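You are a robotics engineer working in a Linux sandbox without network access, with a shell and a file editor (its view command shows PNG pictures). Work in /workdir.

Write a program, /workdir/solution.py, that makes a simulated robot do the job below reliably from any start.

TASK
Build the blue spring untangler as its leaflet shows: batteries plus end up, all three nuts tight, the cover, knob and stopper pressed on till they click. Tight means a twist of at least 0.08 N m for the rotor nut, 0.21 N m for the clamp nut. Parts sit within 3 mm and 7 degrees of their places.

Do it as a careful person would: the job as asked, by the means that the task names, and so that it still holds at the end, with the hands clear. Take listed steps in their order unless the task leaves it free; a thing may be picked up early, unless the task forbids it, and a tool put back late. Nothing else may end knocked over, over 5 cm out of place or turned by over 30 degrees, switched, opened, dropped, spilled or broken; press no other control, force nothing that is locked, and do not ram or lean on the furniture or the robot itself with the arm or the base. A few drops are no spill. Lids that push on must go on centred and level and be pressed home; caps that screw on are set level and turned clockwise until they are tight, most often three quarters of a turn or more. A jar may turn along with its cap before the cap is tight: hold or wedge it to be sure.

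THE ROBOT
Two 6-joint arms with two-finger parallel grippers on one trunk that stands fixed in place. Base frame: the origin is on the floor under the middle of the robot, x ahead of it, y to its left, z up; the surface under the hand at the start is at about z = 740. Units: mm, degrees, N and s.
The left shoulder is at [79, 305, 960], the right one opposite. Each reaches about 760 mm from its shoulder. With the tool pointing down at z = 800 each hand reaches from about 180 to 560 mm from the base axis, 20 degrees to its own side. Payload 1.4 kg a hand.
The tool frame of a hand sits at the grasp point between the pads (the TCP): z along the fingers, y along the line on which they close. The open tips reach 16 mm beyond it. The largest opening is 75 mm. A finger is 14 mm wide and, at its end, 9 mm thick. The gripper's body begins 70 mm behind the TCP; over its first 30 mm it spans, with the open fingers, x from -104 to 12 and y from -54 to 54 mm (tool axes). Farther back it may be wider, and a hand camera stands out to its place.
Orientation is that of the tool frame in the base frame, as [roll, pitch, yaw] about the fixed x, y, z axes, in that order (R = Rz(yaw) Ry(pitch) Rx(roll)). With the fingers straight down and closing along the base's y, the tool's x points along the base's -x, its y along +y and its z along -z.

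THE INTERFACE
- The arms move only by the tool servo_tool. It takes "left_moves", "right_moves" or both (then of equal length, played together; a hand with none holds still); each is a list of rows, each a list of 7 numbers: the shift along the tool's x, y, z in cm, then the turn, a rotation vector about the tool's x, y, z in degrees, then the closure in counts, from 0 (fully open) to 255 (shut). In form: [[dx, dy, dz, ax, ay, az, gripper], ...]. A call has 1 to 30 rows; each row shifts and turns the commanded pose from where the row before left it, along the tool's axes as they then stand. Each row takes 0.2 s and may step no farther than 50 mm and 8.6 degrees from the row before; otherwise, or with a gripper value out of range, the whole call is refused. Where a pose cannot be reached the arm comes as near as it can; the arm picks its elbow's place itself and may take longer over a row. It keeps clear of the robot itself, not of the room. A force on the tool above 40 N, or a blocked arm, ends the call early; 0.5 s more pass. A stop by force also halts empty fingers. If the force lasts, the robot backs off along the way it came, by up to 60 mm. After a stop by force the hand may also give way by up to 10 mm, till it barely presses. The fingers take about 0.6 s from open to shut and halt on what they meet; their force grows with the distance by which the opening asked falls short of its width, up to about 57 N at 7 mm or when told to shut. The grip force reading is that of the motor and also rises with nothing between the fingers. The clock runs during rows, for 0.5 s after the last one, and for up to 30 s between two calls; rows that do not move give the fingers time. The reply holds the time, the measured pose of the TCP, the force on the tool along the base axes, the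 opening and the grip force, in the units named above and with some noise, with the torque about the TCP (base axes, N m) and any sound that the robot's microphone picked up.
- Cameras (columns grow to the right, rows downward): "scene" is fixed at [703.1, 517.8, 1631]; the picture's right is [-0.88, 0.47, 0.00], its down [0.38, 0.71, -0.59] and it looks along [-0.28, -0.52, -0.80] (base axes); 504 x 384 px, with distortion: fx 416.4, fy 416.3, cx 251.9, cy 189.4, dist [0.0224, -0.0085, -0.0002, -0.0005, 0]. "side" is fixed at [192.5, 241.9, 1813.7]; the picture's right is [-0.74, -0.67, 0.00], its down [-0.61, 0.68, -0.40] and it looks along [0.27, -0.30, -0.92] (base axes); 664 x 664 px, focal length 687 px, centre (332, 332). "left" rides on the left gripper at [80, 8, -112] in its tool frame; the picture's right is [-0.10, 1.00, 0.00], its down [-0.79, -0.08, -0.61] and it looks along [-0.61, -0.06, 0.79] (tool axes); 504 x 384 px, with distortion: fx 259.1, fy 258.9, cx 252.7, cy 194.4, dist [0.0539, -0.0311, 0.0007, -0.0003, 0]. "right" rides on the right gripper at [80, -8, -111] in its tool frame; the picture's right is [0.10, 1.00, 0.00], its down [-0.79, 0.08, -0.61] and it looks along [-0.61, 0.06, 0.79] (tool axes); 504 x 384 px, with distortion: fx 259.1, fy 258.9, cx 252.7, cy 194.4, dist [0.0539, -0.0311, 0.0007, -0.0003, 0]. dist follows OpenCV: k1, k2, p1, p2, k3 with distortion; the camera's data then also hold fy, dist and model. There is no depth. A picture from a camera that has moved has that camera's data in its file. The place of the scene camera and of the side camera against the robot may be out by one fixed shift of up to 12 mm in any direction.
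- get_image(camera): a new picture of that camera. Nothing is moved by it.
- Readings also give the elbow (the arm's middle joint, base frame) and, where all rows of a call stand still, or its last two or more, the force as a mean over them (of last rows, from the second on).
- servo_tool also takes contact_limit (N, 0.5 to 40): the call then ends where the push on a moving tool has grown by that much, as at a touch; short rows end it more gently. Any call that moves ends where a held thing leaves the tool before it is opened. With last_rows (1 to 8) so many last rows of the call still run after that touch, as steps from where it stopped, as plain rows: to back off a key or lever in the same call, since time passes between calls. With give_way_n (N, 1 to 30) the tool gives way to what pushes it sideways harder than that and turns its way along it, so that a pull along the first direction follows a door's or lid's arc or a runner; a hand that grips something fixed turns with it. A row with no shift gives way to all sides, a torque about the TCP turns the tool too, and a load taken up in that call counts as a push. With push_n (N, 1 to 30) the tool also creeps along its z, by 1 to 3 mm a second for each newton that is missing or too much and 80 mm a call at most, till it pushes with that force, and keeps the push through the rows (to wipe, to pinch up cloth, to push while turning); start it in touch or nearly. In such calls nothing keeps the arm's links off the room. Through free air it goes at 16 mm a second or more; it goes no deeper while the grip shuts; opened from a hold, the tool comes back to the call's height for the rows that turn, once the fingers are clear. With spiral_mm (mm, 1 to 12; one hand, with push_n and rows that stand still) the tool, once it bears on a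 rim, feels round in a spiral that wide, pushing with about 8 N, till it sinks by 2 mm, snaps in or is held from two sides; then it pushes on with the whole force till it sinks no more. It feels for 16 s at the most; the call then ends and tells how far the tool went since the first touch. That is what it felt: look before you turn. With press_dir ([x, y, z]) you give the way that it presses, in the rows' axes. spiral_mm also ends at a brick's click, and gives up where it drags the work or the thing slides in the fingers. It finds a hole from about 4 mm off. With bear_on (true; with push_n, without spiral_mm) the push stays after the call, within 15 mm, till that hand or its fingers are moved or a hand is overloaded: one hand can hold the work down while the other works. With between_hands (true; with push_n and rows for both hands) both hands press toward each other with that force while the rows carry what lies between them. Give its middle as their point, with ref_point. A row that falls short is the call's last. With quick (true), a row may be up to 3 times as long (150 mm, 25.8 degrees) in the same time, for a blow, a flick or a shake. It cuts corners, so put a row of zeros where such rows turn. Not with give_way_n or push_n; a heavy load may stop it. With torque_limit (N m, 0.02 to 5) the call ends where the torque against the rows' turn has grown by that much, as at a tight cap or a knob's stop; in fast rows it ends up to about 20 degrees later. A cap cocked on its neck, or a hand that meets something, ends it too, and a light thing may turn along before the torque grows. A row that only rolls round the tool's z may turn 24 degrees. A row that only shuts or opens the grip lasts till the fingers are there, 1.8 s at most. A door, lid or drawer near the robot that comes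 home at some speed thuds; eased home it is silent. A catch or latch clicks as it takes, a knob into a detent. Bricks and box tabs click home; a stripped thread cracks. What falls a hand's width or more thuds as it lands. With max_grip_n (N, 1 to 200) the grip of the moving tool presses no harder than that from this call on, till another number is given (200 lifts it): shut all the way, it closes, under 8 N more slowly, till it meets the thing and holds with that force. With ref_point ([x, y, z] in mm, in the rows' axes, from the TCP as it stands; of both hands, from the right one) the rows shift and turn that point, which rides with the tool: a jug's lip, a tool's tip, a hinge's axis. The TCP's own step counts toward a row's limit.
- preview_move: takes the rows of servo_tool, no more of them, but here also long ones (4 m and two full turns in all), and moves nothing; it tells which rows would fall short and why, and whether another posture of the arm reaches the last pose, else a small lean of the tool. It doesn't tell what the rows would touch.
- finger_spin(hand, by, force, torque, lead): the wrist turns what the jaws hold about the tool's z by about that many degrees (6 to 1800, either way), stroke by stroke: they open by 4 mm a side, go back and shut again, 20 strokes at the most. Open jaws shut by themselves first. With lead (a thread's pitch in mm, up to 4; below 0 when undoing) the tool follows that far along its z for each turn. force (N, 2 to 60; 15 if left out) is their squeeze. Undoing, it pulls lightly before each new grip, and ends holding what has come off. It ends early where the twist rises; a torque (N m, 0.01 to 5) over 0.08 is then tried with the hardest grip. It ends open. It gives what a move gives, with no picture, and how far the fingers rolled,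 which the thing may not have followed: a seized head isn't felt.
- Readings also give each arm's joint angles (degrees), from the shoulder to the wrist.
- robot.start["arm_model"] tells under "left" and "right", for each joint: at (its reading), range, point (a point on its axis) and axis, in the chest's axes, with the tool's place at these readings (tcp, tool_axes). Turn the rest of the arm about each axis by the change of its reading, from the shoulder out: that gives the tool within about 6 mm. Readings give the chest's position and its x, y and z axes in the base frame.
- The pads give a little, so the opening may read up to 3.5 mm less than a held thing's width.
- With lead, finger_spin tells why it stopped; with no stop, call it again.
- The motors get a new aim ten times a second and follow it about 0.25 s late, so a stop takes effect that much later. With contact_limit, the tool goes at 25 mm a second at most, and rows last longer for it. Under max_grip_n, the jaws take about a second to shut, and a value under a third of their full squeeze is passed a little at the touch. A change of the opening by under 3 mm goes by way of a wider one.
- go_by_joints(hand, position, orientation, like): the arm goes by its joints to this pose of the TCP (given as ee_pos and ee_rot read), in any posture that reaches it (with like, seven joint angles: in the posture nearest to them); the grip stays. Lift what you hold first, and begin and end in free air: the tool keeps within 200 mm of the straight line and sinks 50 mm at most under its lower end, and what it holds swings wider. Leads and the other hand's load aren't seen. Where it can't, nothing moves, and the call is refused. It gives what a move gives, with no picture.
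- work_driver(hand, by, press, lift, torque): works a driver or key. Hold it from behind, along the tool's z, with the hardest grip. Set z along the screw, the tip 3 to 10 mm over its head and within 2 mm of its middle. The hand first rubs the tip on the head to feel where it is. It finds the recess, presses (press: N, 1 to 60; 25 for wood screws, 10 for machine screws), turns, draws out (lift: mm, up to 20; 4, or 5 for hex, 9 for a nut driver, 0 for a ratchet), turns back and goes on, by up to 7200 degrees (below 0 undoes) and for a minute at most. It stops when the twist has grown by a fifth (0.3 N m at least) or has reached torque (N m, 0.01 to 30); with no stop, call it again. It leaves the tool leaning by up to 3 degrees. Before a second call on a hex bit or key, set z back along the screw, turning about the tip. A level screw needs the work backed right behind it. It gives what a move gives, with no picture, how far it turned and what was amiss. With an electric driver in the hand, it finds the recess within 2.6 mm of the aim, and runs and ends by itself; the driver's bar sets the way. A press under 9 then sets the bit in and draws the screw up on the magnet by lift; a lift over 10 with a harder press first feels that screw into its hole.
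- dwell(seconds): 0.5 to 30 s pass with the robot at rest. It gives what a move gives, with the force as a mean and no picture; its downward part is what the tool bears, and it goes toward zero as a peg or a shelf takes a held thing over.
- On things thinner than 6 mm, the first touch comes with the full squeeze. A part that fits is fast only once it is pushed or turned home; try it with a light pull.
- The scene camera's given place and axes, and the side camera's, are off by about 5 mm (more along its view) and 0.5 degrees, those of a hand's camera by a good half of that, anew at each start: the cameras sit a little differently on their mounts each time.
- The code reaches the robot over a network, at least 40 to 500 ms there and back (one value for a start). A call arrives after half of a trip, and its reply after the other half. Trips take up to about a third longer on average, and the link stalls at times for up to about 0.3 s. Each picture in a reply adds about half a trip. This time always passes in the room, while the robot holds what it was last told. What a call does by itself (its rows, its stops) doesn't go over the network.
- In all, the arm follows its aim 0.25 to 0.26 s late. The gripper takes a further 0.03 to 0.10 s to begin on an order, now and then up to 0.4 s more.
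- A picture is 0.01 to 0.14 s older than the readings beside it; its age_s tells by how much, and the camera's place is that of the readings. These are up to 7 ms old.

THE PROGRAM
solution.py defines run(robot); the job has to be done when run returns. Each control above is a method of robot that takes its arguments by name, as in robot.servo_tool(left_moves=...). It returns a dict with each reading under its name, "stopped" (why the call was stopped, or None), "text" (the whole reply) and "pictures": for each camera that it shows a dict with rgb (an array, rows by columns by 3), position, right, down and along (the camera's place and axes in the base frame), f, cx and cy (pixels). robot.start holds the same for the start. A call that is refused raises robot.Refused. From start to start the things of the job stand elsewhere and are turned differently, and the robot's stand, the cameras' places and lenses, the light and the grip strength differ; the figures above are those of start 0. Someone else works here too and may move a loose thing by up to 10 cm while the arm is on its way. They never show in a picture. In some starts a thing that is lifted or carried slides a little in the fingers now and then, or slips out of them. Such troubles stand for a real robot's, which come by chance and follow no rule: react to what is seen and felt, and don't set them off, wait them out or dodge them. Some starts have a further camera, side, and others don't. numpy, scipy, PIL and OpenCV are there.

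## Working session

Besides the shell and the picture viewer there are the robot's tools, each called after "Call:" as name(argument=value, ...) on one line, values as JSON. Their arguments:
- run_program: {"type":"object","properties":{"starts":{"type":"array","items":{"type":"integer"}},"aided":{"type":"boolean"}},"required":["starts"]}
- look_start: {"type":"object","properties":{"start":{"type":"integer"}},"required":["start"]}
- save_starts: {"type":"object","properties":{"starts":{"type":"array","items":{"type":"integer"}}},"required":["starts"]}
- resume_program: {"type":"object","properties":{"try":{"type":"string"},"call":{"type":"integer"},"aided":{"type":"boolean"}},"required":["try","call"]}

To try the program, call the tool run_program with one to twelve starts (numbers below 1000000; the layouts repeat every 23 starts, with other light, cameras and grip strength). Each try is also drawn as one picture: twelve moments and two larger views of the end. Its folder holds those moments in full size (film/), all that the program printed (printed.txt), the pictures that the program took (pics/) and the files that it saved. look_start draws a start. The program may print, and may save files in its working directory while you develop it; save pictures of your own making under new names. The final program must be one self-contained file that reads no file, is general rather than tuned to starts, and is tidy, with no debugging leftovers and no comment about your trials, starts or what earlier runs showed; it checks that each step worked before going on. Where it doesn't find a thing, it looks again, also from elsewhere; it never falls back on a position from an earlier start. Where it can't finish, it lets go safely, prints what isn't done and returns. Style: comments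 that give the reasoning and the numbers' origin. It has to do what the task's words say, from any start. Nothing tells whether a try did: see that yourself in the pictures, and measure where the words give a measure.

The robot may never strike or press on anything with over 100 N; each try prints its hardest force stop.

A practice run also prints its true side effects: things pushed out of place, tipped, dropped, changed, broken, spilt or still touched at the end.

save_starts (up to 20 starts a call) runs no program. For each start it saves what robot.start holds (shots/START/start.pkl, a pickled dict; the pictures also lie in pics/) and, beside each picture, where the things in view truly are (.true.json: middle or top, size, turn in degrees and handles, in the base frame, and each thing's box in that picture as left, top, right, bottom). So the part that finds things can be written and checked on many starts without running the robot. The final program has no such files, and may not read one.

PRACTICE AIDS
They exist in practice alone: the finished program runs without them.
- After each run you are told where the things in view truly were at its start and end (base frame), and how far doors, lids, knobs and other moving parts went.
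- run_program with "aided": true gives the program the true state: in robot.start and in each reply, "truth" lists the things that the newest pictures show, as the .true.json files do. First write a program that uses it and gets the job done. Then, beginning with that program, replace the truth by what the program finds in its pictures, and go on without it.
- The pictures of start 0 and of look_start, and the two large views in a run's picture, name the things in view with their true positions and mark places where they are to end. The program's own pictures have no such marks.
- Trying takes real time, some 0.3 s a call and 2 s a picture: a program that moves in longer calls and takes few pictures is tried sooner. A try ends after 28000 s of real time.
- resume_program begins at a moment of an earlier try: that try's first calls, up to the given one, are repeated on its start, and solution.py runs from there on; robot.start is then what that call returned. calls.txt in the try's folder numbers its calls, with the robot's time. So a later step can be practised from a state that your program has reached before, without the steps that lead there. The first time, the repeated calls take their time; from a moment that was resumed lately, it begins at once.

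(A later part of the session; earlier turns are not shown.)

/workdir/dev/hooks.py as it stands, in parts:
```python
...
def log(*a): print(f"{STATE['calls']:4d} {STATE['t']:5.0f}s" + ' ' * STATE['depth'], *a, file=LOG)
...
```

Call:
run_program(starts=[25,36,37,33,26,35], aided=true)

```text
start 25: the program ran to its end; ended at 456 s after 147 calls; force stops 0; side effects: none; picture: runs/012_start25/film.png
truly, at the start (base frame, mm): battery cell middle [561.0, 133.0, 765.0], turned -85.0 degrees; beater peg middle [571.0, -413.0, 756.0], turned 75.0 degrees; battery cell middle [313.0, 110.0, 765.0], turned -9.0 degrees; beater peg middle [293.0, -452.0, 756.0], turned 176.0 degrees; spacer ring middle [368.0, -124.0, 745.0], turned -18.0 degrees; beater rotor middle [621.0, 231.0, 748.0], turned -85.0 degrees; untangler drum middle [709.0, -426.0, 770.0], turned -72.0 degrees; outlet chute middle [421.0, 51.0, 754.0], turned -68.0 degrees; spring cup middle [423.0, 153.0, 759.0], turned 35.0 degrees; drum plate middle [571.0, -289.0, 744.0], turned 89.0 degrees; feed hopper middle [326.0, -206.0, 761.0], turned 90.0 degrees; battery cover middle [562.0, 39.0, 754.0], turned -85.0 degrees; speed knob middle [302.0, -3.0, 749.0], turned -138.0 degrees; rotor nut middle [432.0, -458.0, 749.0], turned -135.0 degrees; clamp nut middle [365.0, 73.0, 748.0], turned -91.0 degrees; clamp nut middle [375.0, -5.0, 748.0], turned -35.0 degrees
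truly, at the end (base frame, mm): battery cell middle [557.0, -43.0, 775.0], turned -84.0 degrees; beater peg middle [571.0, -413.0, 756.0], turned 75.0 degrees; battery cell middle [313.0, 110.0, 765.0], turned -9.0 degrees; beater peg middle [293.0, -452.0, 756.0], turned 176.0 degrees; spacer ring middle [368.0, -124.0, 745.0], turned -18.0 degrees; beater rotor middle [621.0, 231.0, 748.0], turned -85.0 degrees; untangler drum middle [709.0, -426.0, 770.0], turned -72.0 degrees; outlet chute middle [421.0, 51.0, 754.0], turned -68.0 degrees; spring cup middle [423.0, 153.0, 759.0], turned 35.0 degrees; drum plate middle [571.0, -289.0, 744.0], turned 89.0 degrees; feed hopper middle [326.0, -206.0, 761.0], turned 90.0 degrees; battery cover middle [562.0, 39.0, 754.0], turned -85.0 degrees; speed knob middle [302.0, -3.0, 749.0], turned -138.0 degrees; rotor nut middle [432.0, -458.0, 749.0], turned -135.0 degrees; clamp nut middle [365.0, 73.0, 748.0], turned -91.0 degrees; clamp nut middle [375.0, -5.0, 748.0], turned -35.0 degrees
battery: the battery does not sit right
Hopeless('not to be found: battery')
cpu 125.405586901 147 64

start 36: the program ran to its end; ended at 299 s after 94 calls; force stops 0; side effects: none; picture: runs/012_start36/film.png
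truly, at the start (base frame, mm): battery cell middle [569.0, 392.0, 765.0], turned -174.0 degrees; beater peg middle [522.0, -62.0, 765.0], turned 111.0 degrees; battery cell middle [545.0, 251.0, 765.0], turned -17.0 degrees; beater peg middle [596.0, -154.0, 756.0], turned 59.0 degrees; spacer ring middle [653.0, 371.0, 745.0], turned -65.0 degrees; beater rotor middle [385.0, 346.0, 748.0], turned -109.0 degrees; untangler drum middle [526.0, -169.0, 770.0], turned -72.0 degrees; outlet chute middle [306.0, 200.0, 754.0], turned 34.0 degrees; spring cup middle [604.0, 294.0, 759.0], turned -170.0 degrees; drum plate middle [551.0, -67.0, 744.0], turned 4.0 degrees; feed hopper middle [439.0, -260.0, 761.0], turned -64.0 degrees; battery cover middle [425.0, 260.0, 754.0], turned -21.0 degrees; speed knob middle [489.0, 415.0, 749.0], turned 33.0 degrees; rotor nut middle [419.0, -53.0, 758.0], turned 130.0 degrees; clamp nut middle [344.0, 412.0, 748.0], turned -180.0 degrees; clamp nut middle [340.0, 6.0, 748.0], turned 23.0 degrees
truly, at the end (base frame, mm): battery cell middle [569.0, 392.0, 765.0], turned -174.0 degrees; beater peg middle [522.0, -62.0, 765.0], turned 111.0 degrees; battery cell middle [545.0, 251.0, 765.0], turned -17.0 degrees; beater peg middle [596.0, -154.0, 756.0], turned 59.0 degrees; spacer ring middle [653.0, 371.0, 745.0], turned -65.0 degrees; beater rotor middle [385.0, 346.0, 748.0], turned -109.0 degrees; untangler drum middle [526.0, -169.0, 770.0], turned -72.0 degrees; outlet chute middle [306.0, 200.0, 754.0], turned 34.0 degrees; spring cup middle [604.0, 294.0, 759.0], turned -170.0 degrees; drum plate middle [551.0, -67.0, 744.0], turned 4.0 degrees; feed hopper middle [439.0, -260.0, 761.0], turned -64.0 degrees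; battery cover middle [425.0, 260.0, 754.0], turned -21.0 degrees; speed knob middle [489.0, 415.0, 749.0], turned 33.0 degrees; rotor nut middle [419.0, -53.0, 758.0], turned 130.0 degrees; clamp nut middle [344.0, 412.0, 748.0], turned -180.0 degrees; clamp nut middle [340.0, 6.0, 748.0], turned 23.0 degrees
Hopeless('not to be found: stopper')
cpu 92.346090886 94 44

start 37: the program ran to its end; ended at 488 s after 190 calls; force stops 0; side effects: tangle base is still touched; picture: runs/012_start37/film.png
truly, at the start (base frame, mm): battery cell middle [553.0, 495.0, 765.0], turned 95.0 degrees; beater peg middle [398.0, 232.0, 756.0], turned 32.0 degrees; battery cell middle [470.0, 553.0, 765.0], turned 37.0 degrees; beater peg middle [359.0, 194.0, 756.0], turned -29.0 degrees; spacer ring middle [624.0, 304.0, 745.0], turned 154.0 degrees; beater rotor middle [632.0, 619.0, 748.0], turned 172.0 degrees; untangler drum middle [595.0, 114.0, 770.0], turned -64.0 degrees; outlet chute middle [629.0, -16.0, 753.0], turned -30.0 degrees; spring cup middle [340.0, 449.0, 759.0], turned 22.0 degrees; drum plate middle [681.0, -37.0, 744.0], turned 24.0 degrees; feed hopper middle [296.0, 133.0, 761.0], turned -18.0 degrees; battery cover middle [441.0, 445.0, 754.0], turned -111.0 degrees; speed knob middle [317.0, 350.0, 749.0], turned -45.0 degrees; rotor nut middle [322.0, 269.0, 749.0], turned 128.0 degrees; clamp nut middle [549.0, 589.0, 748.0], turned 127.0 degrees; clamp nut middle [475.0, -65.0, 748.0], turned 166.0 degrees
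truly, at the end (base frame, mm): battery cell middle [453.0, 596.0, 781.0], turned -111.0 degrees; beater peg middle [360.0, 227.0, 745.0], turned 96.0 degrees; battery cell middle [455.0, 563.0, 781.0], turned 88.0 degrees; beater peg middle [359.0, 194.0, 756.0], turned -29.0 degrees; spacer ring middle [554.0, 581.0, 818.0], turned -83.0 degrees; beater rotor middle [632.0, 619.0, 748.0], turned 172.0 degrees; untangler drum middle [595.0, 114.0, 770.0], turned -64.0 degrees; outlet chute middle [629.0, -16.0, 753.0], turned -30.0 degrees; spring cup middle [340.0, 449.0, 759.0], turned 22.0 degrees; drum plate middle [681.0, -37.0, 744.0], turned 24.0 degrees; feed hopper middle [296.0, 133.0, 761.0], turned -18.0 degrees; battery cover middle [453.0, 579.0, 796.0], turned 4.0 degrees; speed knob middle [469.0, 494.0, 786.0], turned -60.0 degrees; rotor nut middle [322.0, 269.0, 749.0], turned 128.0 degrees; clamp nut middle [549.0, 590.0, 749.0], turned 127.0 degrees; clamp nut middle [475.0, -65.0, 748.0], turned 166.0 degrees
rotor: the left arm was stopped: stopped in row 21 (left hand): the arm was blocked (hand on something outside); the commanded pose is now the measured one
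Setback('the left arm does not get where it is sent')
cpu 88.374872464 190 77

start 33: the program ran to its end; ended at 269 s after 94 calls; force stops 0; side effects: none; picture: runs/012_start33/film.png
truly, at the start (base frame, mm): battery cell middle [558.0, 131.0, 765.0], turned -36.0 degrees; beater peg middle [614.0, -436.0, 756.0], turned -112.0 degrees; battery cell middle [593.0, 191.0, 765.0], turned -99.0 degrees; beater peg middle [464.0, -180.0, 756.0], turned 78.0 degrees; spacer ring middle [311.0, 218.0, 745.0], turned -64.0 degrees; beater rotor middle [412.0, 188.0, 748.0], turned -146.0 degrees; untangler drum middle [646.0, -326.0, 770.0], turned 51.0 degrees; outlet chute middle [458.0, -398.0, 754.0], turned -82.0 degrees; spring cup middle [403.0, 111.0, 759.0], turned -5.0 degrees; drum plate middle [570.0, -239.0, 744.0], turned 0.0 degrees; feed hopper middle [504.0, -205.0, 758.0], turned 62.0 degrees; battery cover middle [345.0, -31.0, 754.0], turned 32.0 degrees; speed knob middle [494.0, 176.0, 749.0], turned -125.0 degrees; rotor nut middle [354.0, -121.0, 749.0], turned -109.0 degrees; clamp nut middle [291.0, -217.0, 748.0], turned -137.0 degrees; clamp nut middle [350.0, 43.0, 748.0], turned -16.0 degrees
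truly, at the end (base frame, mm): battery cell middle [558.0, 131.0, 765.0], turned -36.0 degrees; beater peg middle [614.0, -436.0, 756.0], turned -112.0 degrees; battery cell middle [593.0, 191.0, 765.0], turned -99.0 degrees; beater peg middle [464.0, -180.0, 756.0], turned 78.0 degrees; spacer ring middle [311.0, 218.0, 745.0], turned -64.0 degrees; beater rotor middle [412.0, 188.0, 748.0], turned -146.0 degrees; untangler drum middle [646.0, -326.0, 770.0], turned 51.0 degrees; outlet chute middle [458.0, -398.0, 754.0], turned -82.0 degrees; spring cup middle [403.0, 111.0, 759.0], turned -5.0 degrees; drum plate middle [570.0, -239.0, 744.0], turned 0.0 degrees; feed hopper middle [504.0, -205.0, 758.0], turned 62.0 degrees; battery cover middle [345.0, -31.0, 754.0], turned 32.0 degrees; speed knob middle [494.0, 176.0, 749.0], turned -125.0 degrees; rotor nut middle [354.0, -121.0, 749.0], turned -109.0 degrees; clamp nut middle [291.0, -217.0, 748.0], turned -137.0 degrees; clamp nut middle [350.0, 43.0, 748.0], turned -16.0 degrees
Hopeless('not to be found: hopper')
cpu 89.234567568 94 44

start 26: the program ran to its end; ended at 281 s after 93 calls; force stops 0; side effects: none; picture: runs/012_start26/film.png
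truly, at the start (base frame, mm): battery cell middle [565.0, 294.0, 765.0], turned 125.0 degrees; beater peg middle [368.0, 89.0, 756.0], turned -174.0 degrees; battery cell middle [727.0, 306.0, 765.0], turned 84.0 degrees; beater peg middle [337.0, -291.0, 756.0], turned 64.0 degrees; spacer ring middle [516.0, 213.0, 745.0], turned -5.0 degrees; beater rotor middle [524.0, 360.0, 748.0], turned 55.0 degrees; untangler drum middle [593.0, -128.0, 770.0], turned -175.0 degrees; outlet chute middle [291.0, -201.0, 754.0], turned 135.0 degrees; spring cup middle [460.0, 181.0, 759.0], turned 94.0 degrees; drum plate middle [558.0, -242.0, 744.0], turned -97.0 degrees; feed hopper middle [535.0, -342.0, 761.0], turned 91.0 degrees; battery cover middle [606.0, 201.0, 754.0], turned -38.0 degrees; speed knob middle [677.0, 328.0, 749.0], turned -163.0 degrees; rotor nut middle [346.0, -63.0, 749.0], turned -29.0 degrees; clamp nut middle [626.0, -9.0, 748.0], turned 67.0 degrees; clamp nut middle [313.0, 182.0, 748.0], turned -68.0 degrees
truly, at the end (base frame, mm): battery cell middle [565.0, 294.0, 765.0], turned 125.0 degrees; beater peg middle [368.0, 89.0, 756.0], turned -174.0 degrees; battery cell middle [727.0, 306.0, 765.0], turned 84.0 degrees; beater peg middle [337.0, -291.0, 756.0], turned 64.0 degrees; spacer ring middle [516.0, 213.0, 745.0], turned -5.0 degrees; beater rotor middle [524.0, 360.0, 748.0], turned 55.0 degrees; untangler drum middle [593.0, -128.0, 770.0], turned -175.0 degrees; outlet chute middle [291.0, -201.0, 754.0], turned 135.0 degrees; spring cup middle [460.0, 181.0, 759.0], turned 94.0 degrees; drum plate middle [558.0, -242.0, 744.0], turned -97.0 degrees; feed hopper middle [535.0, -342.0, 761.0], turned 91.0 degrees;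 battery cover middle [606.0, 201.0, 754.0], turned -38.0 degrees; speed knob middle [677.0, 328.0, 749.0], turned -163.0 degrees; rotor nut middle [346.0, -63.0, 749.0], turned -29.0 degrees; clamp nut middle [626.0, -9.0, 748.0], turned 67.0 degrees; clamp nut middle [313.0, 182.0, 748.0], turned -68.0 degrees
Hopeless('not to be found: chute')
cpu 98.571282397 93 44

start 35: the program ran to its end; ended at 182 s after 69 calls; force stops 0; side effects: none; picture: runs/012_start35/film.png
truly, at the start (base frame, mm): battery cell middle [541.0, 451.0, 765.0], turned 165.0 degrees; beater peg middle [296.0, 316.0, 756.0], turned -131.0 degrees; battery cell middle [598.0, 505.0, 765.0], turned -40.0 degrees; beater peg middle [347.0, 332.0, 756.0], turned 5.0 degrees; spacer ring middle [590.0, 571.0, 745.0], turned 76.0 degrees; beater rotor middle [536.0, 668.0, 748.0], turned 138.0 degrees; untangler drum middle [484.0, -59.0, 770.0], turned 40.0 degrees; outlet chute middle [378.0, -63.0, 754.0], turned 46.0 degrees; spring cup middle [616.0, 376.0, 759.0], turned -90.0 degrees; drum plate middle [579.0, 122.0, 744.0], turned 2.0 degrees; feed hopper middle [294.0, 130.0, 761.0], turned 24.0 degrees; battery cover middle [699.0, 615.0, 754.0], turned 128.0 degrees; speed knob middle [456.0, 456.0, 749.0], turned 1.0 degrees; rotor nut middle [511.0, 40.0, 749.0], turned 97.0 degrees; clamp nut middle [363.0, 273.0, 748.0], turned 128.0 degrees; clamp nut middle [356.0, 219.0, 748.0], turned -19.0 degrees
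truly, at the end (base frame, mm): battery cell middle [308.0, 594.0, 765.0], turned -167.0 degrees; beater peg middle [296.0, 316.0, 756.0], turned -131.0 degrees; battery cell middle [598.0, 505.0, 765.0], turned -40.0 degrees; beater peg middle [347.0, 332.0, 756.0], turned 5.0 degrees; spacer ring middle [590.0, 571.0, 745.0], turned 76.0 degrees; beater rotor middle [536.0, 668.0, 748.0], turned 138.0 degrees; untangler drum middle [484.0, -59.0, 770.0], turned 40.0 degrees; outlet chute middle [378.0, -63.0, 754.0], turned 46.0 degrees; spring cup middle [616.0, 376.0, 759.0], turned -90.0 degrees; drum plate middle [579.0, 122.0, 744.0], turned 2.0 degrees; feed hopper middle [294.0, 130.0, 761.0], turned 24.0 degrees; battery cover middle [699.0, 615.0, 754.0], turned 128.0 degrees; speed knob middle [456.0, 456.0, 749.0], turned 1.0 degrees; rotor nut middle [511.0, 40.0, 749.0], turned 97.0 degrees; clamp nut middle [363.0, 273.0, 748.0], turned 128.0 degrees; clamp nut middle [356.0, 219.0, 748.0], turned -19.0 degrees
battery: the left arm does not get where it is sent
Setback('the right arm does not get where it is sent')
cpu 40.764873081 69 22
```

```bash
cd /workdir; grep -v "base ok\|settle\|fingers ok" runs/012_start37/log.txt | cut -c1-230 | sed -n '1,260p' | grep -v "travel\|park" | sed -e 's/sd \[[^]]*\]//' | cut -c1-200 | tail -135
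```

```text
  74   199s   align  1.5
  75   199s      r part ok  sh 1.00 pr 0.94 n 74 d 295 dx [ 0.9 -0.2 -0.3 -0.  -0.  -0.1]  -> [-10.1 101.6  48.6] lean 0.2 yaw -39.9 | err [-0.6 -0.8  0.6] true tilt 1 yaw 83
  76   199s      l part ok  sh 0.91 pr 0.83 n 181 d 167 dx [-0.1 -0.   0.1  0.   0.  -0.1]  -> [-10.7 102.1  49. ] lean 0.4 yaw -39.9 | err [-1.2 -0.3  1. ] true tilt 1 yaw 83
  77   204s   bear    [-13.2 103.4  36.5] lean 0.7 yaw -39.8 w 24.6 F [2.7, -0.2, -0.7]
  78   208s   bear   [-12.7 103.4   9.3] lean 0.4 yaw -40.0 w 24.6 F [-3.5, -0.6, 1.5]
  78   208s  let_go 41.2
  80   210s   grip 41.2 w 41.5 force 0.1
  81   214s  seated battery 
  82   214s     l part ok  sh 0.91 pr 0.87 n 127 d 198 dx [-0.2 -1.6  1.9 -0.4 -0.7  0. ]  -> [-13.5 101.9  11.8] lean 0.6 yaw -40.0 | err [-1.1  0.7  1.8] true tilt 0 yaw 83
  83   214s     r part ok  sh 1.00 pr 0.93 n 70 d 313 dx [ 1.7  0.7 -1.8  0.3  0.  -0. ]  -> [-12.  101.6  10.2] lean 0.4 yaw -40.0 | err [0.3 0.2 0.2] true tilt 0 yaw 83
  83   214s STEP speed knob cpu 48
  83   214s do speed knob
  83   214s  inspect speed knob
  89   238s   search  
  89   238s      prove speed knob 0.91 [-219.2   96.3    2.2] lean 0.2 yaw -0.2 | err [-0.8  0.8  1.9] true tilt 0 yaw 45
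  89   238s  plan speed knob speed knob speed knob left cost 1 19/5>-91/5 open 42/42 tcp [ 1.9  0.7 20. ] final True cpu 55
  89   238s  take speed knob 
  91   245s     l part ok  sh 0.99 pr 0.96 n 67 d 191 dx [ 1.1  0.2  0.4  0.   0.  -0. ]  -> [-218.1   96.5    0.2] lean 0.0 yaw -0.2 | err [ 0.3  1.  -0.2] true tilt 0 yaw 45
  93   249s     l part ok  sh 1.00 pr 0.96 n 76 d 166 dx [-0.5  0.1  0.4 -0.1  0.   0. ]  -> [-218.3   96.6    0.4] lean 0.1 yaw -0.2 | err [0.1 1.1 0. ] true tilt 0 yaw 45
  95   253s     l part ok  sh 1.00 pr 0.97 n 83 d 151 dx [-0.3  0.3  0.5  0.  -0.  -0. ]  -> [-218.4   96.7    0.7] lean 0.1 yaw -0.2 | err [0.  1.2 0.3] true tilt 0 yaw 45
  96   255s   grip 0.0 30.0 w 25.0 force 29.1
  98   258s     l part ok  sh 1.00 pr 0.96 n 65 d 150 dx [-0.5 -0.3 -0.4 -0.3  0.2 -0. ]  -> [-219.1   96.7   45. ] lean 0.5 yaw -0.4 | err [-0.6  0.3  0.6] true tilt 0 yaw 45
  98   258s  insert speed knob 
  99   266s   watch  14.9
 101   274s     l part ok  sh 0.98 pr 0.97 n 65 d 151 dx [ 0.6  0.2 -0.8  0.  -0.2 -0.1]  -> [-84.   93.4  73.4] lean 0.3 yaw -109.9 | err [-0.6  0.8  0. ] true tilt 0 yaw -64
 102   278s   align  1.5
 103   278s      r part ok  sh 1.00 pr 0.93 n 26 d 353 dx [ 0.2 -0.3 -0.2 -0.1  0.4  0. ]  -> [-82.   93.1  42.7] lean 0.3 yaw -109.9 | err [ 0.5  0.5 -0.7] true tilt 0 yaw -64
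 104   278s      l base BAD sh 0.49 pr 0.45 n 922 d 257 dx [-0.2 -0.8 -0.7 -0.3 -0.   0.1] 
 104   278s      l part ok  sh 0.95 pr 0.93 n 64 d 151 dx [-0.1  0.1  0.   0.2 -0.3 -0.1]  -> [-83.2  93.   43. ] lean 0.1 yaw -109.8 | err [-0.8  0.5 -0.4] true tilt 0 yaw -64
 106   282s      r part ok  sh 1.00 pr 0.93 n 25 d 354 dx [ 0.3 -0.2 -0.1 -0.   0.2 -0. ]  -> [-82.4  94.2  43.3] lean 0.3 yaw -109.9 | err [ 1.   0.7 -1. ] true tilt 0 yaw -64
 107   282s      l base BAD sh 0.49 pr 0.45 n 926 d 258 dx [-0.3 -0.3 -0.8 -0.3  0.1  0.2] 
 107   282s      l part ok  sh 0.97 pr 0.95 n 63 d 151 dx [-0.1  0.1  0.   0.1 -0.3 -0.1]  -> [-84.   93.7  43.6] lean 0.3 yaw -109.9 | err [-0.5  0.2 -0.8] true tilt 0 yaw -64
 109   285s      r part ok  sh 1.00 pr 0.94 n 25 d 353 dx [-0.5 -0.3  0.1 -0.   0.2  0.1]  -> [-81.5  93.9  43.7] lean 0.2 yaw -110.1 | err [ 0.9  0.4 -0.7] true tilt 0 yaw -64
 110   285s      l base BAD sh 0.50 pr 0.45 n 914 d 258 dx [-0.4 -0.4 -0.7 -0.4 -0.   0.2] 
 110   285s      l part ok  sh 0.97 pr 0.95 n 64 d 151 dx [-0.   0.1 -0.   0.1 -0.3 -0. ]  -> [-83.1  93.8  44.3] lean 0.1 yaw -110.0 | err [-0.7  0.3 -0. ] true tilt 0 yaw -64
 111   291s   bear    [-81.7  94.5  33.1] lean 0.2 yaw -109.9 w 25.0 F [1.0, 0.4, -0.3]
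 112   293s      key: heard snap
 112   293s   bear   [-81.   94.4  27.7] lean 0.2 yaw -109.9 w 25.0 F [2.5, 1.1, -2.8]
 112   293s  press 
 112   293s  let_go 41.6
 114   295s   grip 41.6 w 42.0 force 0.1
 115   299s  seated speed knob 
 116   299s     l part ok  sh 1.00 pr 0.98 n 69 d 187 dx [ 0.2 -0.3  1.4  0.1  0.4  0. ]  -> [-81.5  94.9  28.8] lean 0.6 yaw -109.8 | err [-0.1  0.3  0.4] true tilt 0 yaw -64
 117   299s     r part ok  sh 1.00 pr 0.99 n 26 d 360 dx [ 0.2  0.1 -0.4 -0.1  0.  -0. ]  -> [-81.5  94.7  28.4] lean 0.6 yaw -109.8 | err [-0.1  0.1  0. ] true tilt 0 yaw -64
 117   299s STEP battery cover cpu 59
 117   299s do battery cover
 117   299s  inspect battery cover
 121   313s   search  
 121   313s      prove battery cover 0.81 [-94.1 192.4   1.1] lean 1.0 yaw 159.6 | err [0.4 1.7 0.7] true tilt 0 yaw -21
 121   313s  plan battery cover battery cover battery cover left cost 3 -21/43>-1/43 open 56/56 tcp [ 6. -0. 25.] final True cpu 66
 121   313s  take battery cover 
 123   320s     l part ok  sh 0.98 pr 0.88 n 247 d 169 dx [ 0.6  0.2  0.9  0.3 -0.  -0.9]  -> [-94.6 192.1   0.5] lean 0.3 yaw 158.8 | err [-0.2  1.7  0.2] true tilt 0 yaw -21
 125   324s     l part ok  sh 0.98 pr 0.89 n 228 d 158 dx [-0.1  0.   0.  -0.1  0.2 -0.1]  -> [-94.6 192.1   0.5] lean 0.3 yaw 158.7 | err [-0.2  1.6  0.2] true tilt 0 yaw -21
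 128   330s     l part ok  sh 0.85 pr 0.75 n 221 d 150 dx [-0.2 -0.2 -0.1 -0.   0.1 -0.1]  -> [-94.5 192.1   0.5] lean 0.3 yaw 158.7 | err [-0.1  1.7  0.1] true tilt 0 yaw -21
 129   333s   grip 0.0 30.0 w 39.6 force 29.0
 131   336s     l part ok  sh 0.94 pr 0.86 n 210 d 150 dx [-0.5  0.2 -0.6 -0.1  0.  -0.7]  -> [-96.7 189.3  43.8] lean 0.6 yaw 158.2 | err [-0.3  1.   0.5] true tilt 0 yaw -21
 131   336s  insert battery cover 
 132   342s   watch  13.1
 133   345s   align  2.0
 134   345s      r part ok  sh 0.93 pr 0.86 n 106 d 275 dx [ 0.8 -0.3 -0.2 -0.3 -0.4  0.1]  -> [  3.  104.9  79.4] lean 1.0 yaw -179.9 | err [ 0.5  0.2 -0.9] true tilt 1 yaw 1
 135   345s      l part ok  sh 0.93 pr 0.80 n 206 d 150 dx [-0.1 -0.  -0.2  0.   0.5  0.1]  -> [  2.6 104.1  80.3] lean 0.7 yaw -179.8 | err [ 0.  -0.5 -0.1] true tilt 1 yaw 1
 137   349s      r part ok  sh 0.92 pr 0.85 n 106 d 272 dx [-0.  -0.   0.  -0.1 -0.1 -0. ]  -> [  2.4 101.9  78.9] lean 0.7 yaw 179.9 | err [ 1.   0.4 -1.5] true tilt 1 yaw 0
 138   349s      l part ok  sh 0.89 pr 0.77 n 205 d 150 dx [-0.   0.  -0.1  0.1  0.1  0.1]  -> [  2.3 101.3  79.8] lean 0.6 yaw 179.8 | err [ 0.8 -0.2 -0.6] true tilt 1 yaw 0
 139   354s   align  1.5
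 140   354s      r part ok  sh 0.85 pr 0.77 n 66 d 286 dx [ 0.1 -0.9  0.5 -0.  -0.1  0. ]  -> [  6.3 103.2  50.2] lean 0.4 yaw 180.0 | err [ 0.6 -0.3 -1.1] true tilt 0 yaw 0
 141   354s      l part ok  sh 0.95 pr 0.84 n 205 d 150 dx [ 0.1  0.  -0.1  0.   0.1  0.1]  -> [  5.9 103.2  50.8] lean 0.3 yaw -180.0 | err [ 0.3 -0.4 -0.5] true tilt 0 yaw 0
 143   358s      r part ok  sh 0.92 pr 0.79 n 73 d 287 dx [ 0.1  0.4 -0.  -0.  -0.  -0. ]  -> [  3.5 102.8  47.1] lean 0.2 yaw 180.0 | err [ 1.   1.3 -1.2] true tilt 1 yaw 0
 144   358s      l part ok  sh 0.95 pr 0.83 n 206 d 150 dx [ 0.1  0.  -0.1 -0.   0.1  0. ]  -> [  3.4 101.7  48. ] lean 0.2 yaw 179.9 | err [ 0.8  0.2 -0.3] true tilt 1 yaw 0
 145   363s   bear    [  4.5 102.4  40.7] lean 0.1 yaw 180.0 w 39.1 F [2.2, 0.5, -0.6]
 147   376s   bear    [  4.4 102.4  37.1] lean 0.2 yaw 179.8 w 39.1 F [-1.6, -0.9, -0.1]
 148   378s   bear   [  5.1 102.2  36.3] lean 0.1 yaw 179.9 w 39.1 F [0.4, -0.2, 2.3]
 148   378s  press 
 149   380s      key: heard snap
 149   380s   bear   [  4.9 101.9  34.6] lean 0.2 yaw 179.8 w 39.1 F [-1.7, -1.7, 1.7]
 149   380s  let_go 55.8
 151   382s   grip 55.8 w 55.4 force 0.0
 152   386s  seated battery cover 
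 153   386s     l part ok  sh 0.89 pr 0.78 n 246 d 170 dx [-0.9 -0.8  0.   0.   1.8  0. ]  -> [  6.5 102.2  35.4] lean 1.8 yaw 179.8 | err [ 1.4 -0.4 -1. ] true tilt 0 yaw 0
 154   386s     r part ok  sh 0.98 pr 0.85 n 83 d 293 dx [ 0.6 -0.3  0.8 -0.1 -0.3 -0.1]  -> [  6.  102.3  35.9] lean 1.6 yaw 179.8 | err [ 1.  -0.2 -0.5] true tilt 0 yaw 0
 154   386s STEP spacer cpu 71
 154   386s do spacer
 154   386s  inspect spacer
 160   407s   search  
 160   407s      prove spacer 0.89 [86.7 48.6  2.3] lean 1.2 yaw 0.6 | err [-2.  -0.9  2.2] true tilt 0 yaw -116
 160   407s  plan spacer spacer spacer left cost 8 -20/25>9/25 open 40/30 tcp [-1.9  0.7 20. ] final True cpu 81
 160   407s  take spacer 
 162   417s     l part ok  sh 0.91 pr 0.87 n 114 d 177 dx [ 2.3  0.1  0.8 -0.2 -0.4 -0. ]  -> [88.8 48.8  0.5] lean 0.4 yaw 0.6 | err [ 0.2 -0.7  0.5] true tilt 0 yaw -116
 164   421s     l part ok  sh 0.97 pr 0.92 n 116 d 161 dx [-0.4  0.3  0.3 -0.1 -0.3  0. ]  -> [88.3 49.2  0.7] lean 0.7 yaw 0.6 | err [-0.3 -0.3  0.6] true tilt 0 yaw -116
 167   427s     l base BAD sh 0.45 pr 0.41 n 403 d 133 dx [-0.6 -0.4  0.7 -0.3 -0.2 -0.1] 
 167   427s     l part ok  sh 0.84 pr 0.78 n 58 d 149 dx [-0.  -0.8  0.1  0.  -0.1 -0.1]  -> [88.3 49.2  0.7] lean 0.8 yaw 0.6 | err [-0.4 -0.3  0.7] true tilt 0 yaw -116
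 168   430s   grip 0.0 30.0 w 22.7 force 27.8
 170   433s     l part ok  sh 0.92 pr 0.88 n 106 d 150 dx [ 0.6 -0.2 -0.9 -0.1 -0.5 -0. ]  -> [89.  49.  44.7] lean 1.5 yaw -0.1 | err [ 0.3 -0.4  0.7] true tilt 0 yaw -117
 170   433s  insert spacer 
 171   440s   watch  24.8
 172   448s   align  2.0
 173   448s      r part ok  sh 0.81 pr 0.78 n 37 d 289 dx [ 0.4 -0.2 -0.  -0.1 -0.1  0. ]  -> [  1.7   0.3 101.9] lean 0.2 yaw 30.2 | err [ 1.1 -0.2 -0.2] true tilt 1 yaw -86
 174   448s      l part ok  sh 0.88 pr 0.85 n 103 d 150 dx [-0.2  0.1 -0.1 -0.1 -0.2 -0. ]  -> [  1.6   0.2 102.4] lean 0.5 yaw 29.9 | err [ 0.9 -0.3  0.4] true tilt 1 yaw -86
 175   453s   align  1.5
 176   453s      r part ok  sh 0.82 pr 0.77 n 38 d 292 dx [ 0.1  0.6  0.  -0.   0.   0.1]  -> [-1.2 -0.4 80. ] lean 0.2 yaw 30.0 | err [ 0.2 -1.9 -0.1] true tilt 2 yaw -86
 177   453s      l part ok  sh 0.97 pr 0.94 n 101 d 150 dx [-0.1 -0.  -0.1  0.   0.3  0. ]  -> [-0.8  0.5 80.2] lean 0.5 yaw 29.9 | err [ 0.6 -1.   0.1] true tilt 2 yaw -86
 178   458s   bear    [-1.3 -0.7 68.6] lean 0.4 yaw 30.3 w 22.7 F [-3.4, 0.5, -0.1]
 179   461s   bear   [-1.3  0.4 55.3] lean 0.4 yaw 30.3 w 22.7 F [-1.2, 0.4, 1.0]
 179   461s  let_go 29.6
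 181   463s   grip 29.6 w 29.1 force 0.1
 182   467s  seated spacer 
 183   467s     l part ok  sh 0.92 pr 0.89 n 96 d 177 dx [-0.6  0.7  1.4 -0.8 -1.5  0. ]  -> [-1.5  0.1 56.8] lean 1.4 yaw 30.3 | err [-0.3 -0.5  0.7] true tilt 0 yaw -86
 184   467s     r part ok  sh 1.00 pr 0.95 n 41 d 300 dx [ 0.7 -0.5 -0.9  0.5 -0.3 -0. ]  -> [-0.8  0.1 55.9] lean 1.6 yaw 30.3 | err [ 0.5 -0.4 -0.2] true tilt 0 yaw -86
 184   467s STEP rotor cpu 87
 184   467s do rotor
 184   467s  inspect rotor
 185   475s      text: stopped in row 21 (left hand): the arm was blocked (hand on something outside); the commanded pose is now the measured one []
 185   475s      key: stops so far 1
 185   475s      key: stopped in row 21 (left hand) the arm was blocked (hand on something outside); the commanded pose is now the measured one
 185   475s  SETBACK the left arm was stopped: stopped in row 21 (left hand): the arm was blocked (hand on something outside); the commanded pose is now the measured one
 185   475s  recover
 186   476s     key: stops so far 1
 187   480s     key: stops so far 1
 188   482s     key: stops so far 1
 189   485s     key: stops so far 1
 190   487s     key: stops so far 1
 190   487s 2
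    recover()
    ~~~~~~~^^
  File "solution.py", line 2054, in g
    try: r = f(self, *a, **k)
             ~^^^^^^^^^^^^^^^
  File "solution.py", line 1975, in recover
    arm.glide(up(RISE) @ arm.tool().T, 8)
    ~~~~~~~~~^^^^^^^^^^^^^^^^^^^^^^^^^^^^
  File "solution.py", line 845, in glide
    ~~~~~~~~~~~^^^^^^^^^^^^^^^^^^^^^^^^^^^^^^^^^^^^^^^^^^^^^^^^^^^^^^^^^^^^^^^^^^^^^^^^^^^^
                        ~~~~~~~^^^^^^^^^^^^^^^^^^
    raise Setback(f'the {self.hand} arm does not get where it is sent')
<run_path>.Setback: the left arm does not get where it is sent
```

View /workdir/runs/012_start37/film.png

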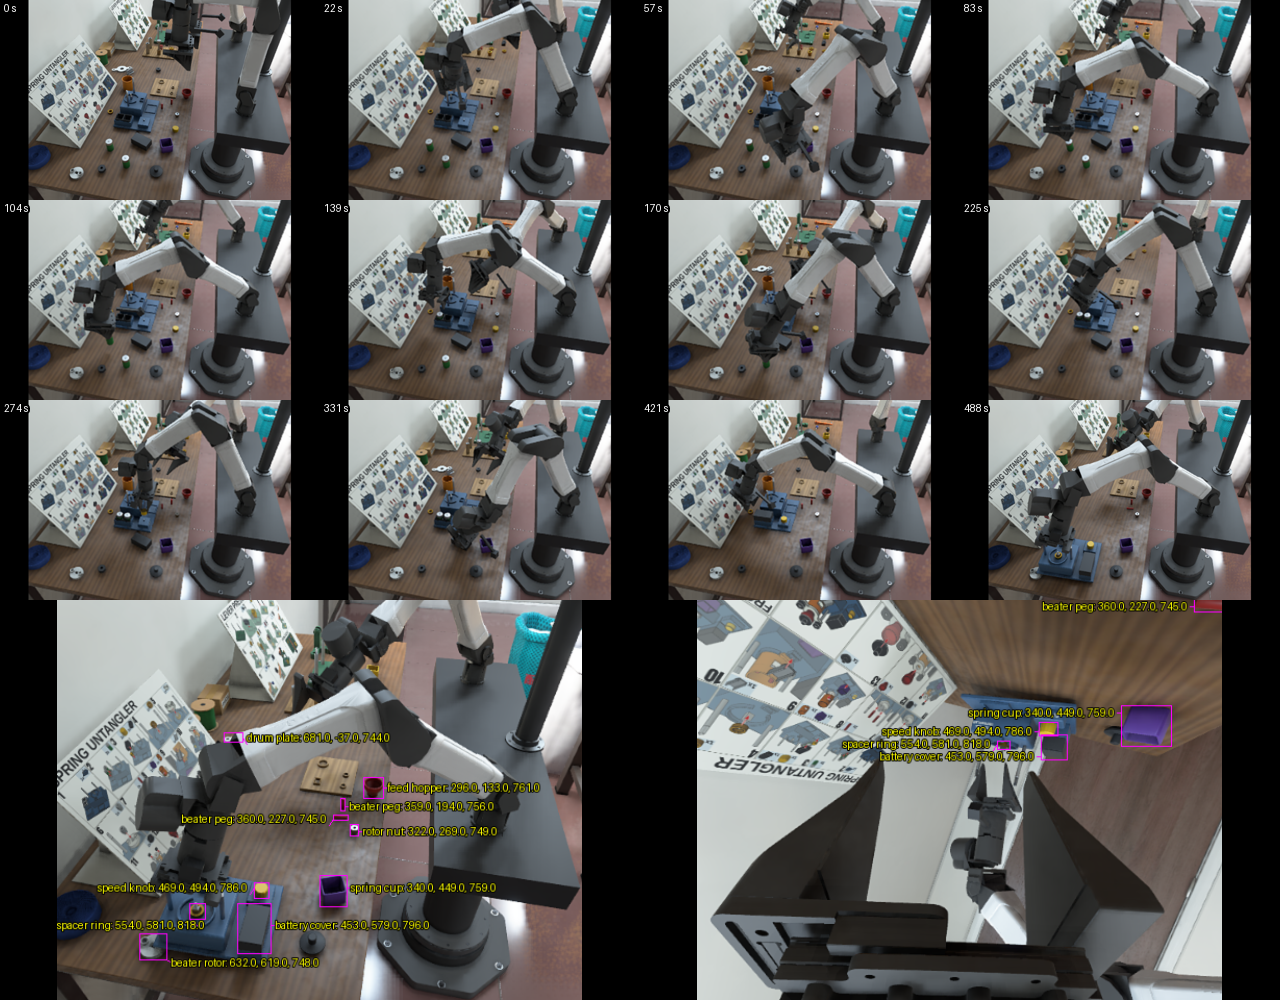

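```bash
cd /workdir; cat > lg.sh <<'E'
#!/bin/sh
# lg.sh run from to [extra grep -v]
awk -v a=$2 -v b=$3 '$1+0>=a && $1+0<=b || $1+0==0' runs/$1/log.txt | grep -v "base ok\|fingers ok\|stops so far\|~~~\|^    \|${4:-zzzz}" | sed -e 's/sd \[[^]]*\]//' -e 's/  */ /g' | cut -c1-190
E
chmod +x lg.sh; ./lg.sh 012_start35 38 100; echo; ./lg.sh 012_start25 40 80 'travel\|settle\|park'
```

```text
 0 0s survey
 0 0s calibrate left 
 38 112s key: right hand out of reach, approached as far as the arm can row 1 (row 1: the arm would meet the other arm; short by 24.0 mm and 3.0 degrees)
 38 112s travel right [ 66.2 65.9 49.9 4.2 -38.4 -76.1] miss 64.7
 39 112s l part ok sh 0.95 pr 0.87 n 97 d 177 dx [-0.3 0.2 0.1 0.2 0.2 -0. ] -> [20.5 99.6 55.1] lean 0.9 yaw 49.8 | err [-0.7 -0.8 1.1] true tilt 1 yaw -58
 41 118s settle calls 2 miss 1.8 sag [ 1. -5. -2. -0. 3. 1.]
 41 118s align 1.5
 42 118s r part ok sh 0.81 pr 0.75 n 80 d 359 dx [-0.2 0. -0.7 -0.1 0. 0. ] -> [ 18.2 100.4 46.3] lean 0.3 yaw 49.7 | err [-0.3 -1. 1.3] true tilt 1 yaw -58
 43 118s l part ok sh 0.95 pr 0.89 n 98 d 177 dx [0. 0.2 0.1 0. 0.2 0. ] -> [18.3 99.9 46.1] lean 0.6 yaw 49.7 | err [-0.2 -1.4 0.1] true tilt 1 yaw -58
 44 122s settle calls 1 miss 0.7 sag [ 1. -6. -2. -0. 3. 0.]
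 45 122s r part ok sh 0.84 pr 0.78 n 77 d 359 dx [-0.2 -0. -0.1 -0.1 0.1 0. ] -> [ 18.5 101.7 47.3] lean 0.2 yaw 50.0 | err [-0.1 -0.8 0.3] true tilt 0 yaw -57
 46 122s l part ok sh 0.94 pr 0.88 n 101 d 177 dx [ 0. 0.1 0. 0. 0.1 -0. ] -> [ 18.4 101.5 47.3] lean 0.3 yaw 50.1 | err [-0.1 -0.9 0.3] true tilt 0 yaw -57
 47 126s bear [ 19.8 102.5 36.4] lean 0.4 yaw 50.4 w 24.6 F [-0.2, 0.4, -0.4]
 48 127s key: left hand out of reach, approached as far as the arm can row 2 (row 2: the arm would meet the other arm; short by 4.0 mm and 1.0 degrees)
 48 127s bear [ 20.1 101.4 31.4] lean 0.2 yaw 50.1 w 24.6 F [4.3, 0.5, -0.3]
 49 130s key: left hand out of reach, approached as far as the arm can row 9 (row 9: the arm would meet the other arm; short by 6.0 mm and 1.0 degrees)
 49 130s bear [25.2 99.5 44.1] lean 1.3 yaw 49.7 w 24.6 F [-3.1, -0.9, 0.4]
 53 140s SETBACK the left arm does not get where it is sent
 53 140s recover
 56 147s settle calls 3 miss 5.6 sag [ 2. 1. -1. -2. 4. 2.]
 56 147s set_down 38.6
 58 155s settle calls 2 miss 1.7 sag [-0. -2. -2. -0. 2. 2.]
 58 155s travel left [ 50.1 23.9 109. 28.2 -0.9 1. ] miss 1.7
 59 155s l part ok sh 0.94 pr 0.88 n 169 d 178 dx [ 0.5 -0.1 -0.2 -0.1 -0.3 0. ] -> [-233. 339.7 41.8] lean 0.1 yaw 30.2 | err [-2.7 -0.7 2.8] true tilt 1 yaw -77
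 60 159s settle calls 1 miss 0.9 sag [-0. -4. -1. -1. 1. 1.]
 61 161s bear [-230.7 340.9 2.7] lean 0.2 yaw 30.3 w 24.6 F [-2.3, -0.9, 0.7]
 61 161s let_go 38.6
 63 163s grip 38.6 w 38.6 force 0.1
 64 167s settle calls 1 miss 1.0 sag [ 1. -1. -1. 2. -0. 0.]
 65 170s settle calls 1 miss 1.2 sag [ 0. -2. -1. 1. 0. 0.]
 69 182s 
 File "solution.py", line 2054, in g
 File "solution.py", line 1975, in recover
 File "solution.py", line 845, in glide
 File "solution.py", line 2072, in settle
 File "solution.py", line 830, in settle
<run_path>.Setback: the right arm does not get where it is sent


 0 0s survey
 0 0s calibrate left 
 41 130s l part ok sh 0.92 pr 0.83 n 179 d 197 dx [ 0.2 -3. -0.5 -0.2 -0.3 -0. ] -> [ 25.6 276.5 -0.1] lean 0.3 yaw 1.5 | err [-0.1 -1.9 -0.1] true tilt 0 yaw 5
 43 134s l part ok sh 0.98 pr 0.88 n 188 d 178 dx [ 0.1 -0.7 -0.6 -0.1 0. -0. ] -> [ 26. 275.8 -0.4] lean 0.3 yaw 1.5 | err [ 0.3 -2.6 -0.4] true tilt 0 yaw 5
 45 137s l part ok sh 0.95 pr 0.87 n 190 d 167 dx [ 0.2 0. -0.1 0. 0.1 -0. ] -> [ 26.2 275.6 -0.6] lean 0.2 yaw 1.5 | err [ 0.6 -2.8 -0.6] true tilt 0 yaw 5
 46 139s grip 0.0 30.0 w 24.5 force 27.7
 48 143s l part ok sh 0.94 pr 0.86 n 175 d 167 dx [ 0.7 0. 0.3 0.4 0.2 -0.1] -> [ 22.5 276.4 37.3] lean 1.2 yaw 0.9 | err [ 1.4 -3.4 -0.7] true tilt 1 yaw 6
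 48 143s insert battery 
 49 149s watch 38.7
 51 156s l part ok sh 0.95 pr 0.88 n 176 d 166 dx [-1. 0.3 0. 0.2 1.1 -0.1] -> [ 16.4 108.2 52.5] lean 1.5 yaw 0.1 | err [-0.6 0.5 0.5] true tilt 0 yaw 5
 52 160s align 1.5
 53 160s r part ok sh 0.85 pr 0.76 n 89 d 296 dx [-1.2 -2.5 -1.1 -0.1 -0.1 -0.2] -> [ 15.9 100.3 45.2] lean 0.3 yaw -0.2 | err [-0.6 -1.3 1.2] true tilt 1 yaw 5
 54 160s l part ok sh 0.89 pr 0.82 n 173 d 167 dx [ 0. 0.2 0.2 0. -0.1 0. ] -> [ 16.3 101.6 44.7] lean 0.4 yaw -0.2 | err [-0.1 -0.1 0.7] true tilt 1 yaw 5
 56 163s r part ok sh 0.91 pr 0.81 n 88 d 298 dx [-1. -1.5 -0.4 -0.1 -0.1 -0.1] -> [ 18.1 102.2 47.5] lean 0.1 yaw -0.0 | err [-1.5 -1.3 1.5] true tilt 1 yaw 5
 57 163s l part ok sh 0.89 pr 0.82 n 173 d 167 dx [-0.1 0.2 0.2 0. 0.1 -0. ] -> [ 18.9 104.1 46.6] lean 0.3 yaw 0.2 | err [-0.6 0.5 0.6] true tilt 1 yaw 5
 58 168s bear [ 19.3 103.5 39. ] lean 0.3 yaw 0.1 w 24.5 F [0.9, 0.0, -1.5]
 59 172s bear [ 20.6 103.1 10.5] lean 0.3 yaw 0.2 w 24.5 F [-1.5, 1.7, -0.2]
 59 172s let_go 41.2
 61 174s grip 41.2 w 40.7 force 0.1
 62 178s seated battery 
 63 178s l part ok sh 0.82 pr 0.72 n 120 d 194 dx [ 0. 1. 0.2 1.2 -1.3 0. ] -> [ 21.7 104.5 11.6] lean 2.0 yaw 0.3 | err [-0.7 1.6 1.6] true tilt 0 yaw 6
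 64 178s r part ok sh 0.82 pr 0.73 n 71 d 321 dx [ 1.1 -0.9 -1.4 0.1 0.2 -0. ] -> [ 22.7 103.9 10.4] lean 1.9 yaw 0.3 | err [0.4 1. 0.4] true tilt 0 yaw 6
 64 178s SETBACK the battery does not sit right
 64 178s recover
 66 186s search 
 File "solution.py", line 2054, in g
 File "solution.py", line 1998, in do
 File "solution.py", line 2121, in recover2
 File "solution.py", line 2054, in g
 File "solution.py", line 1978, in recover
 File "solution.py", line 2054, in g
 File "solution.py", line 1746, in search
<run_path>.Hopeless: not to be found: battery
```

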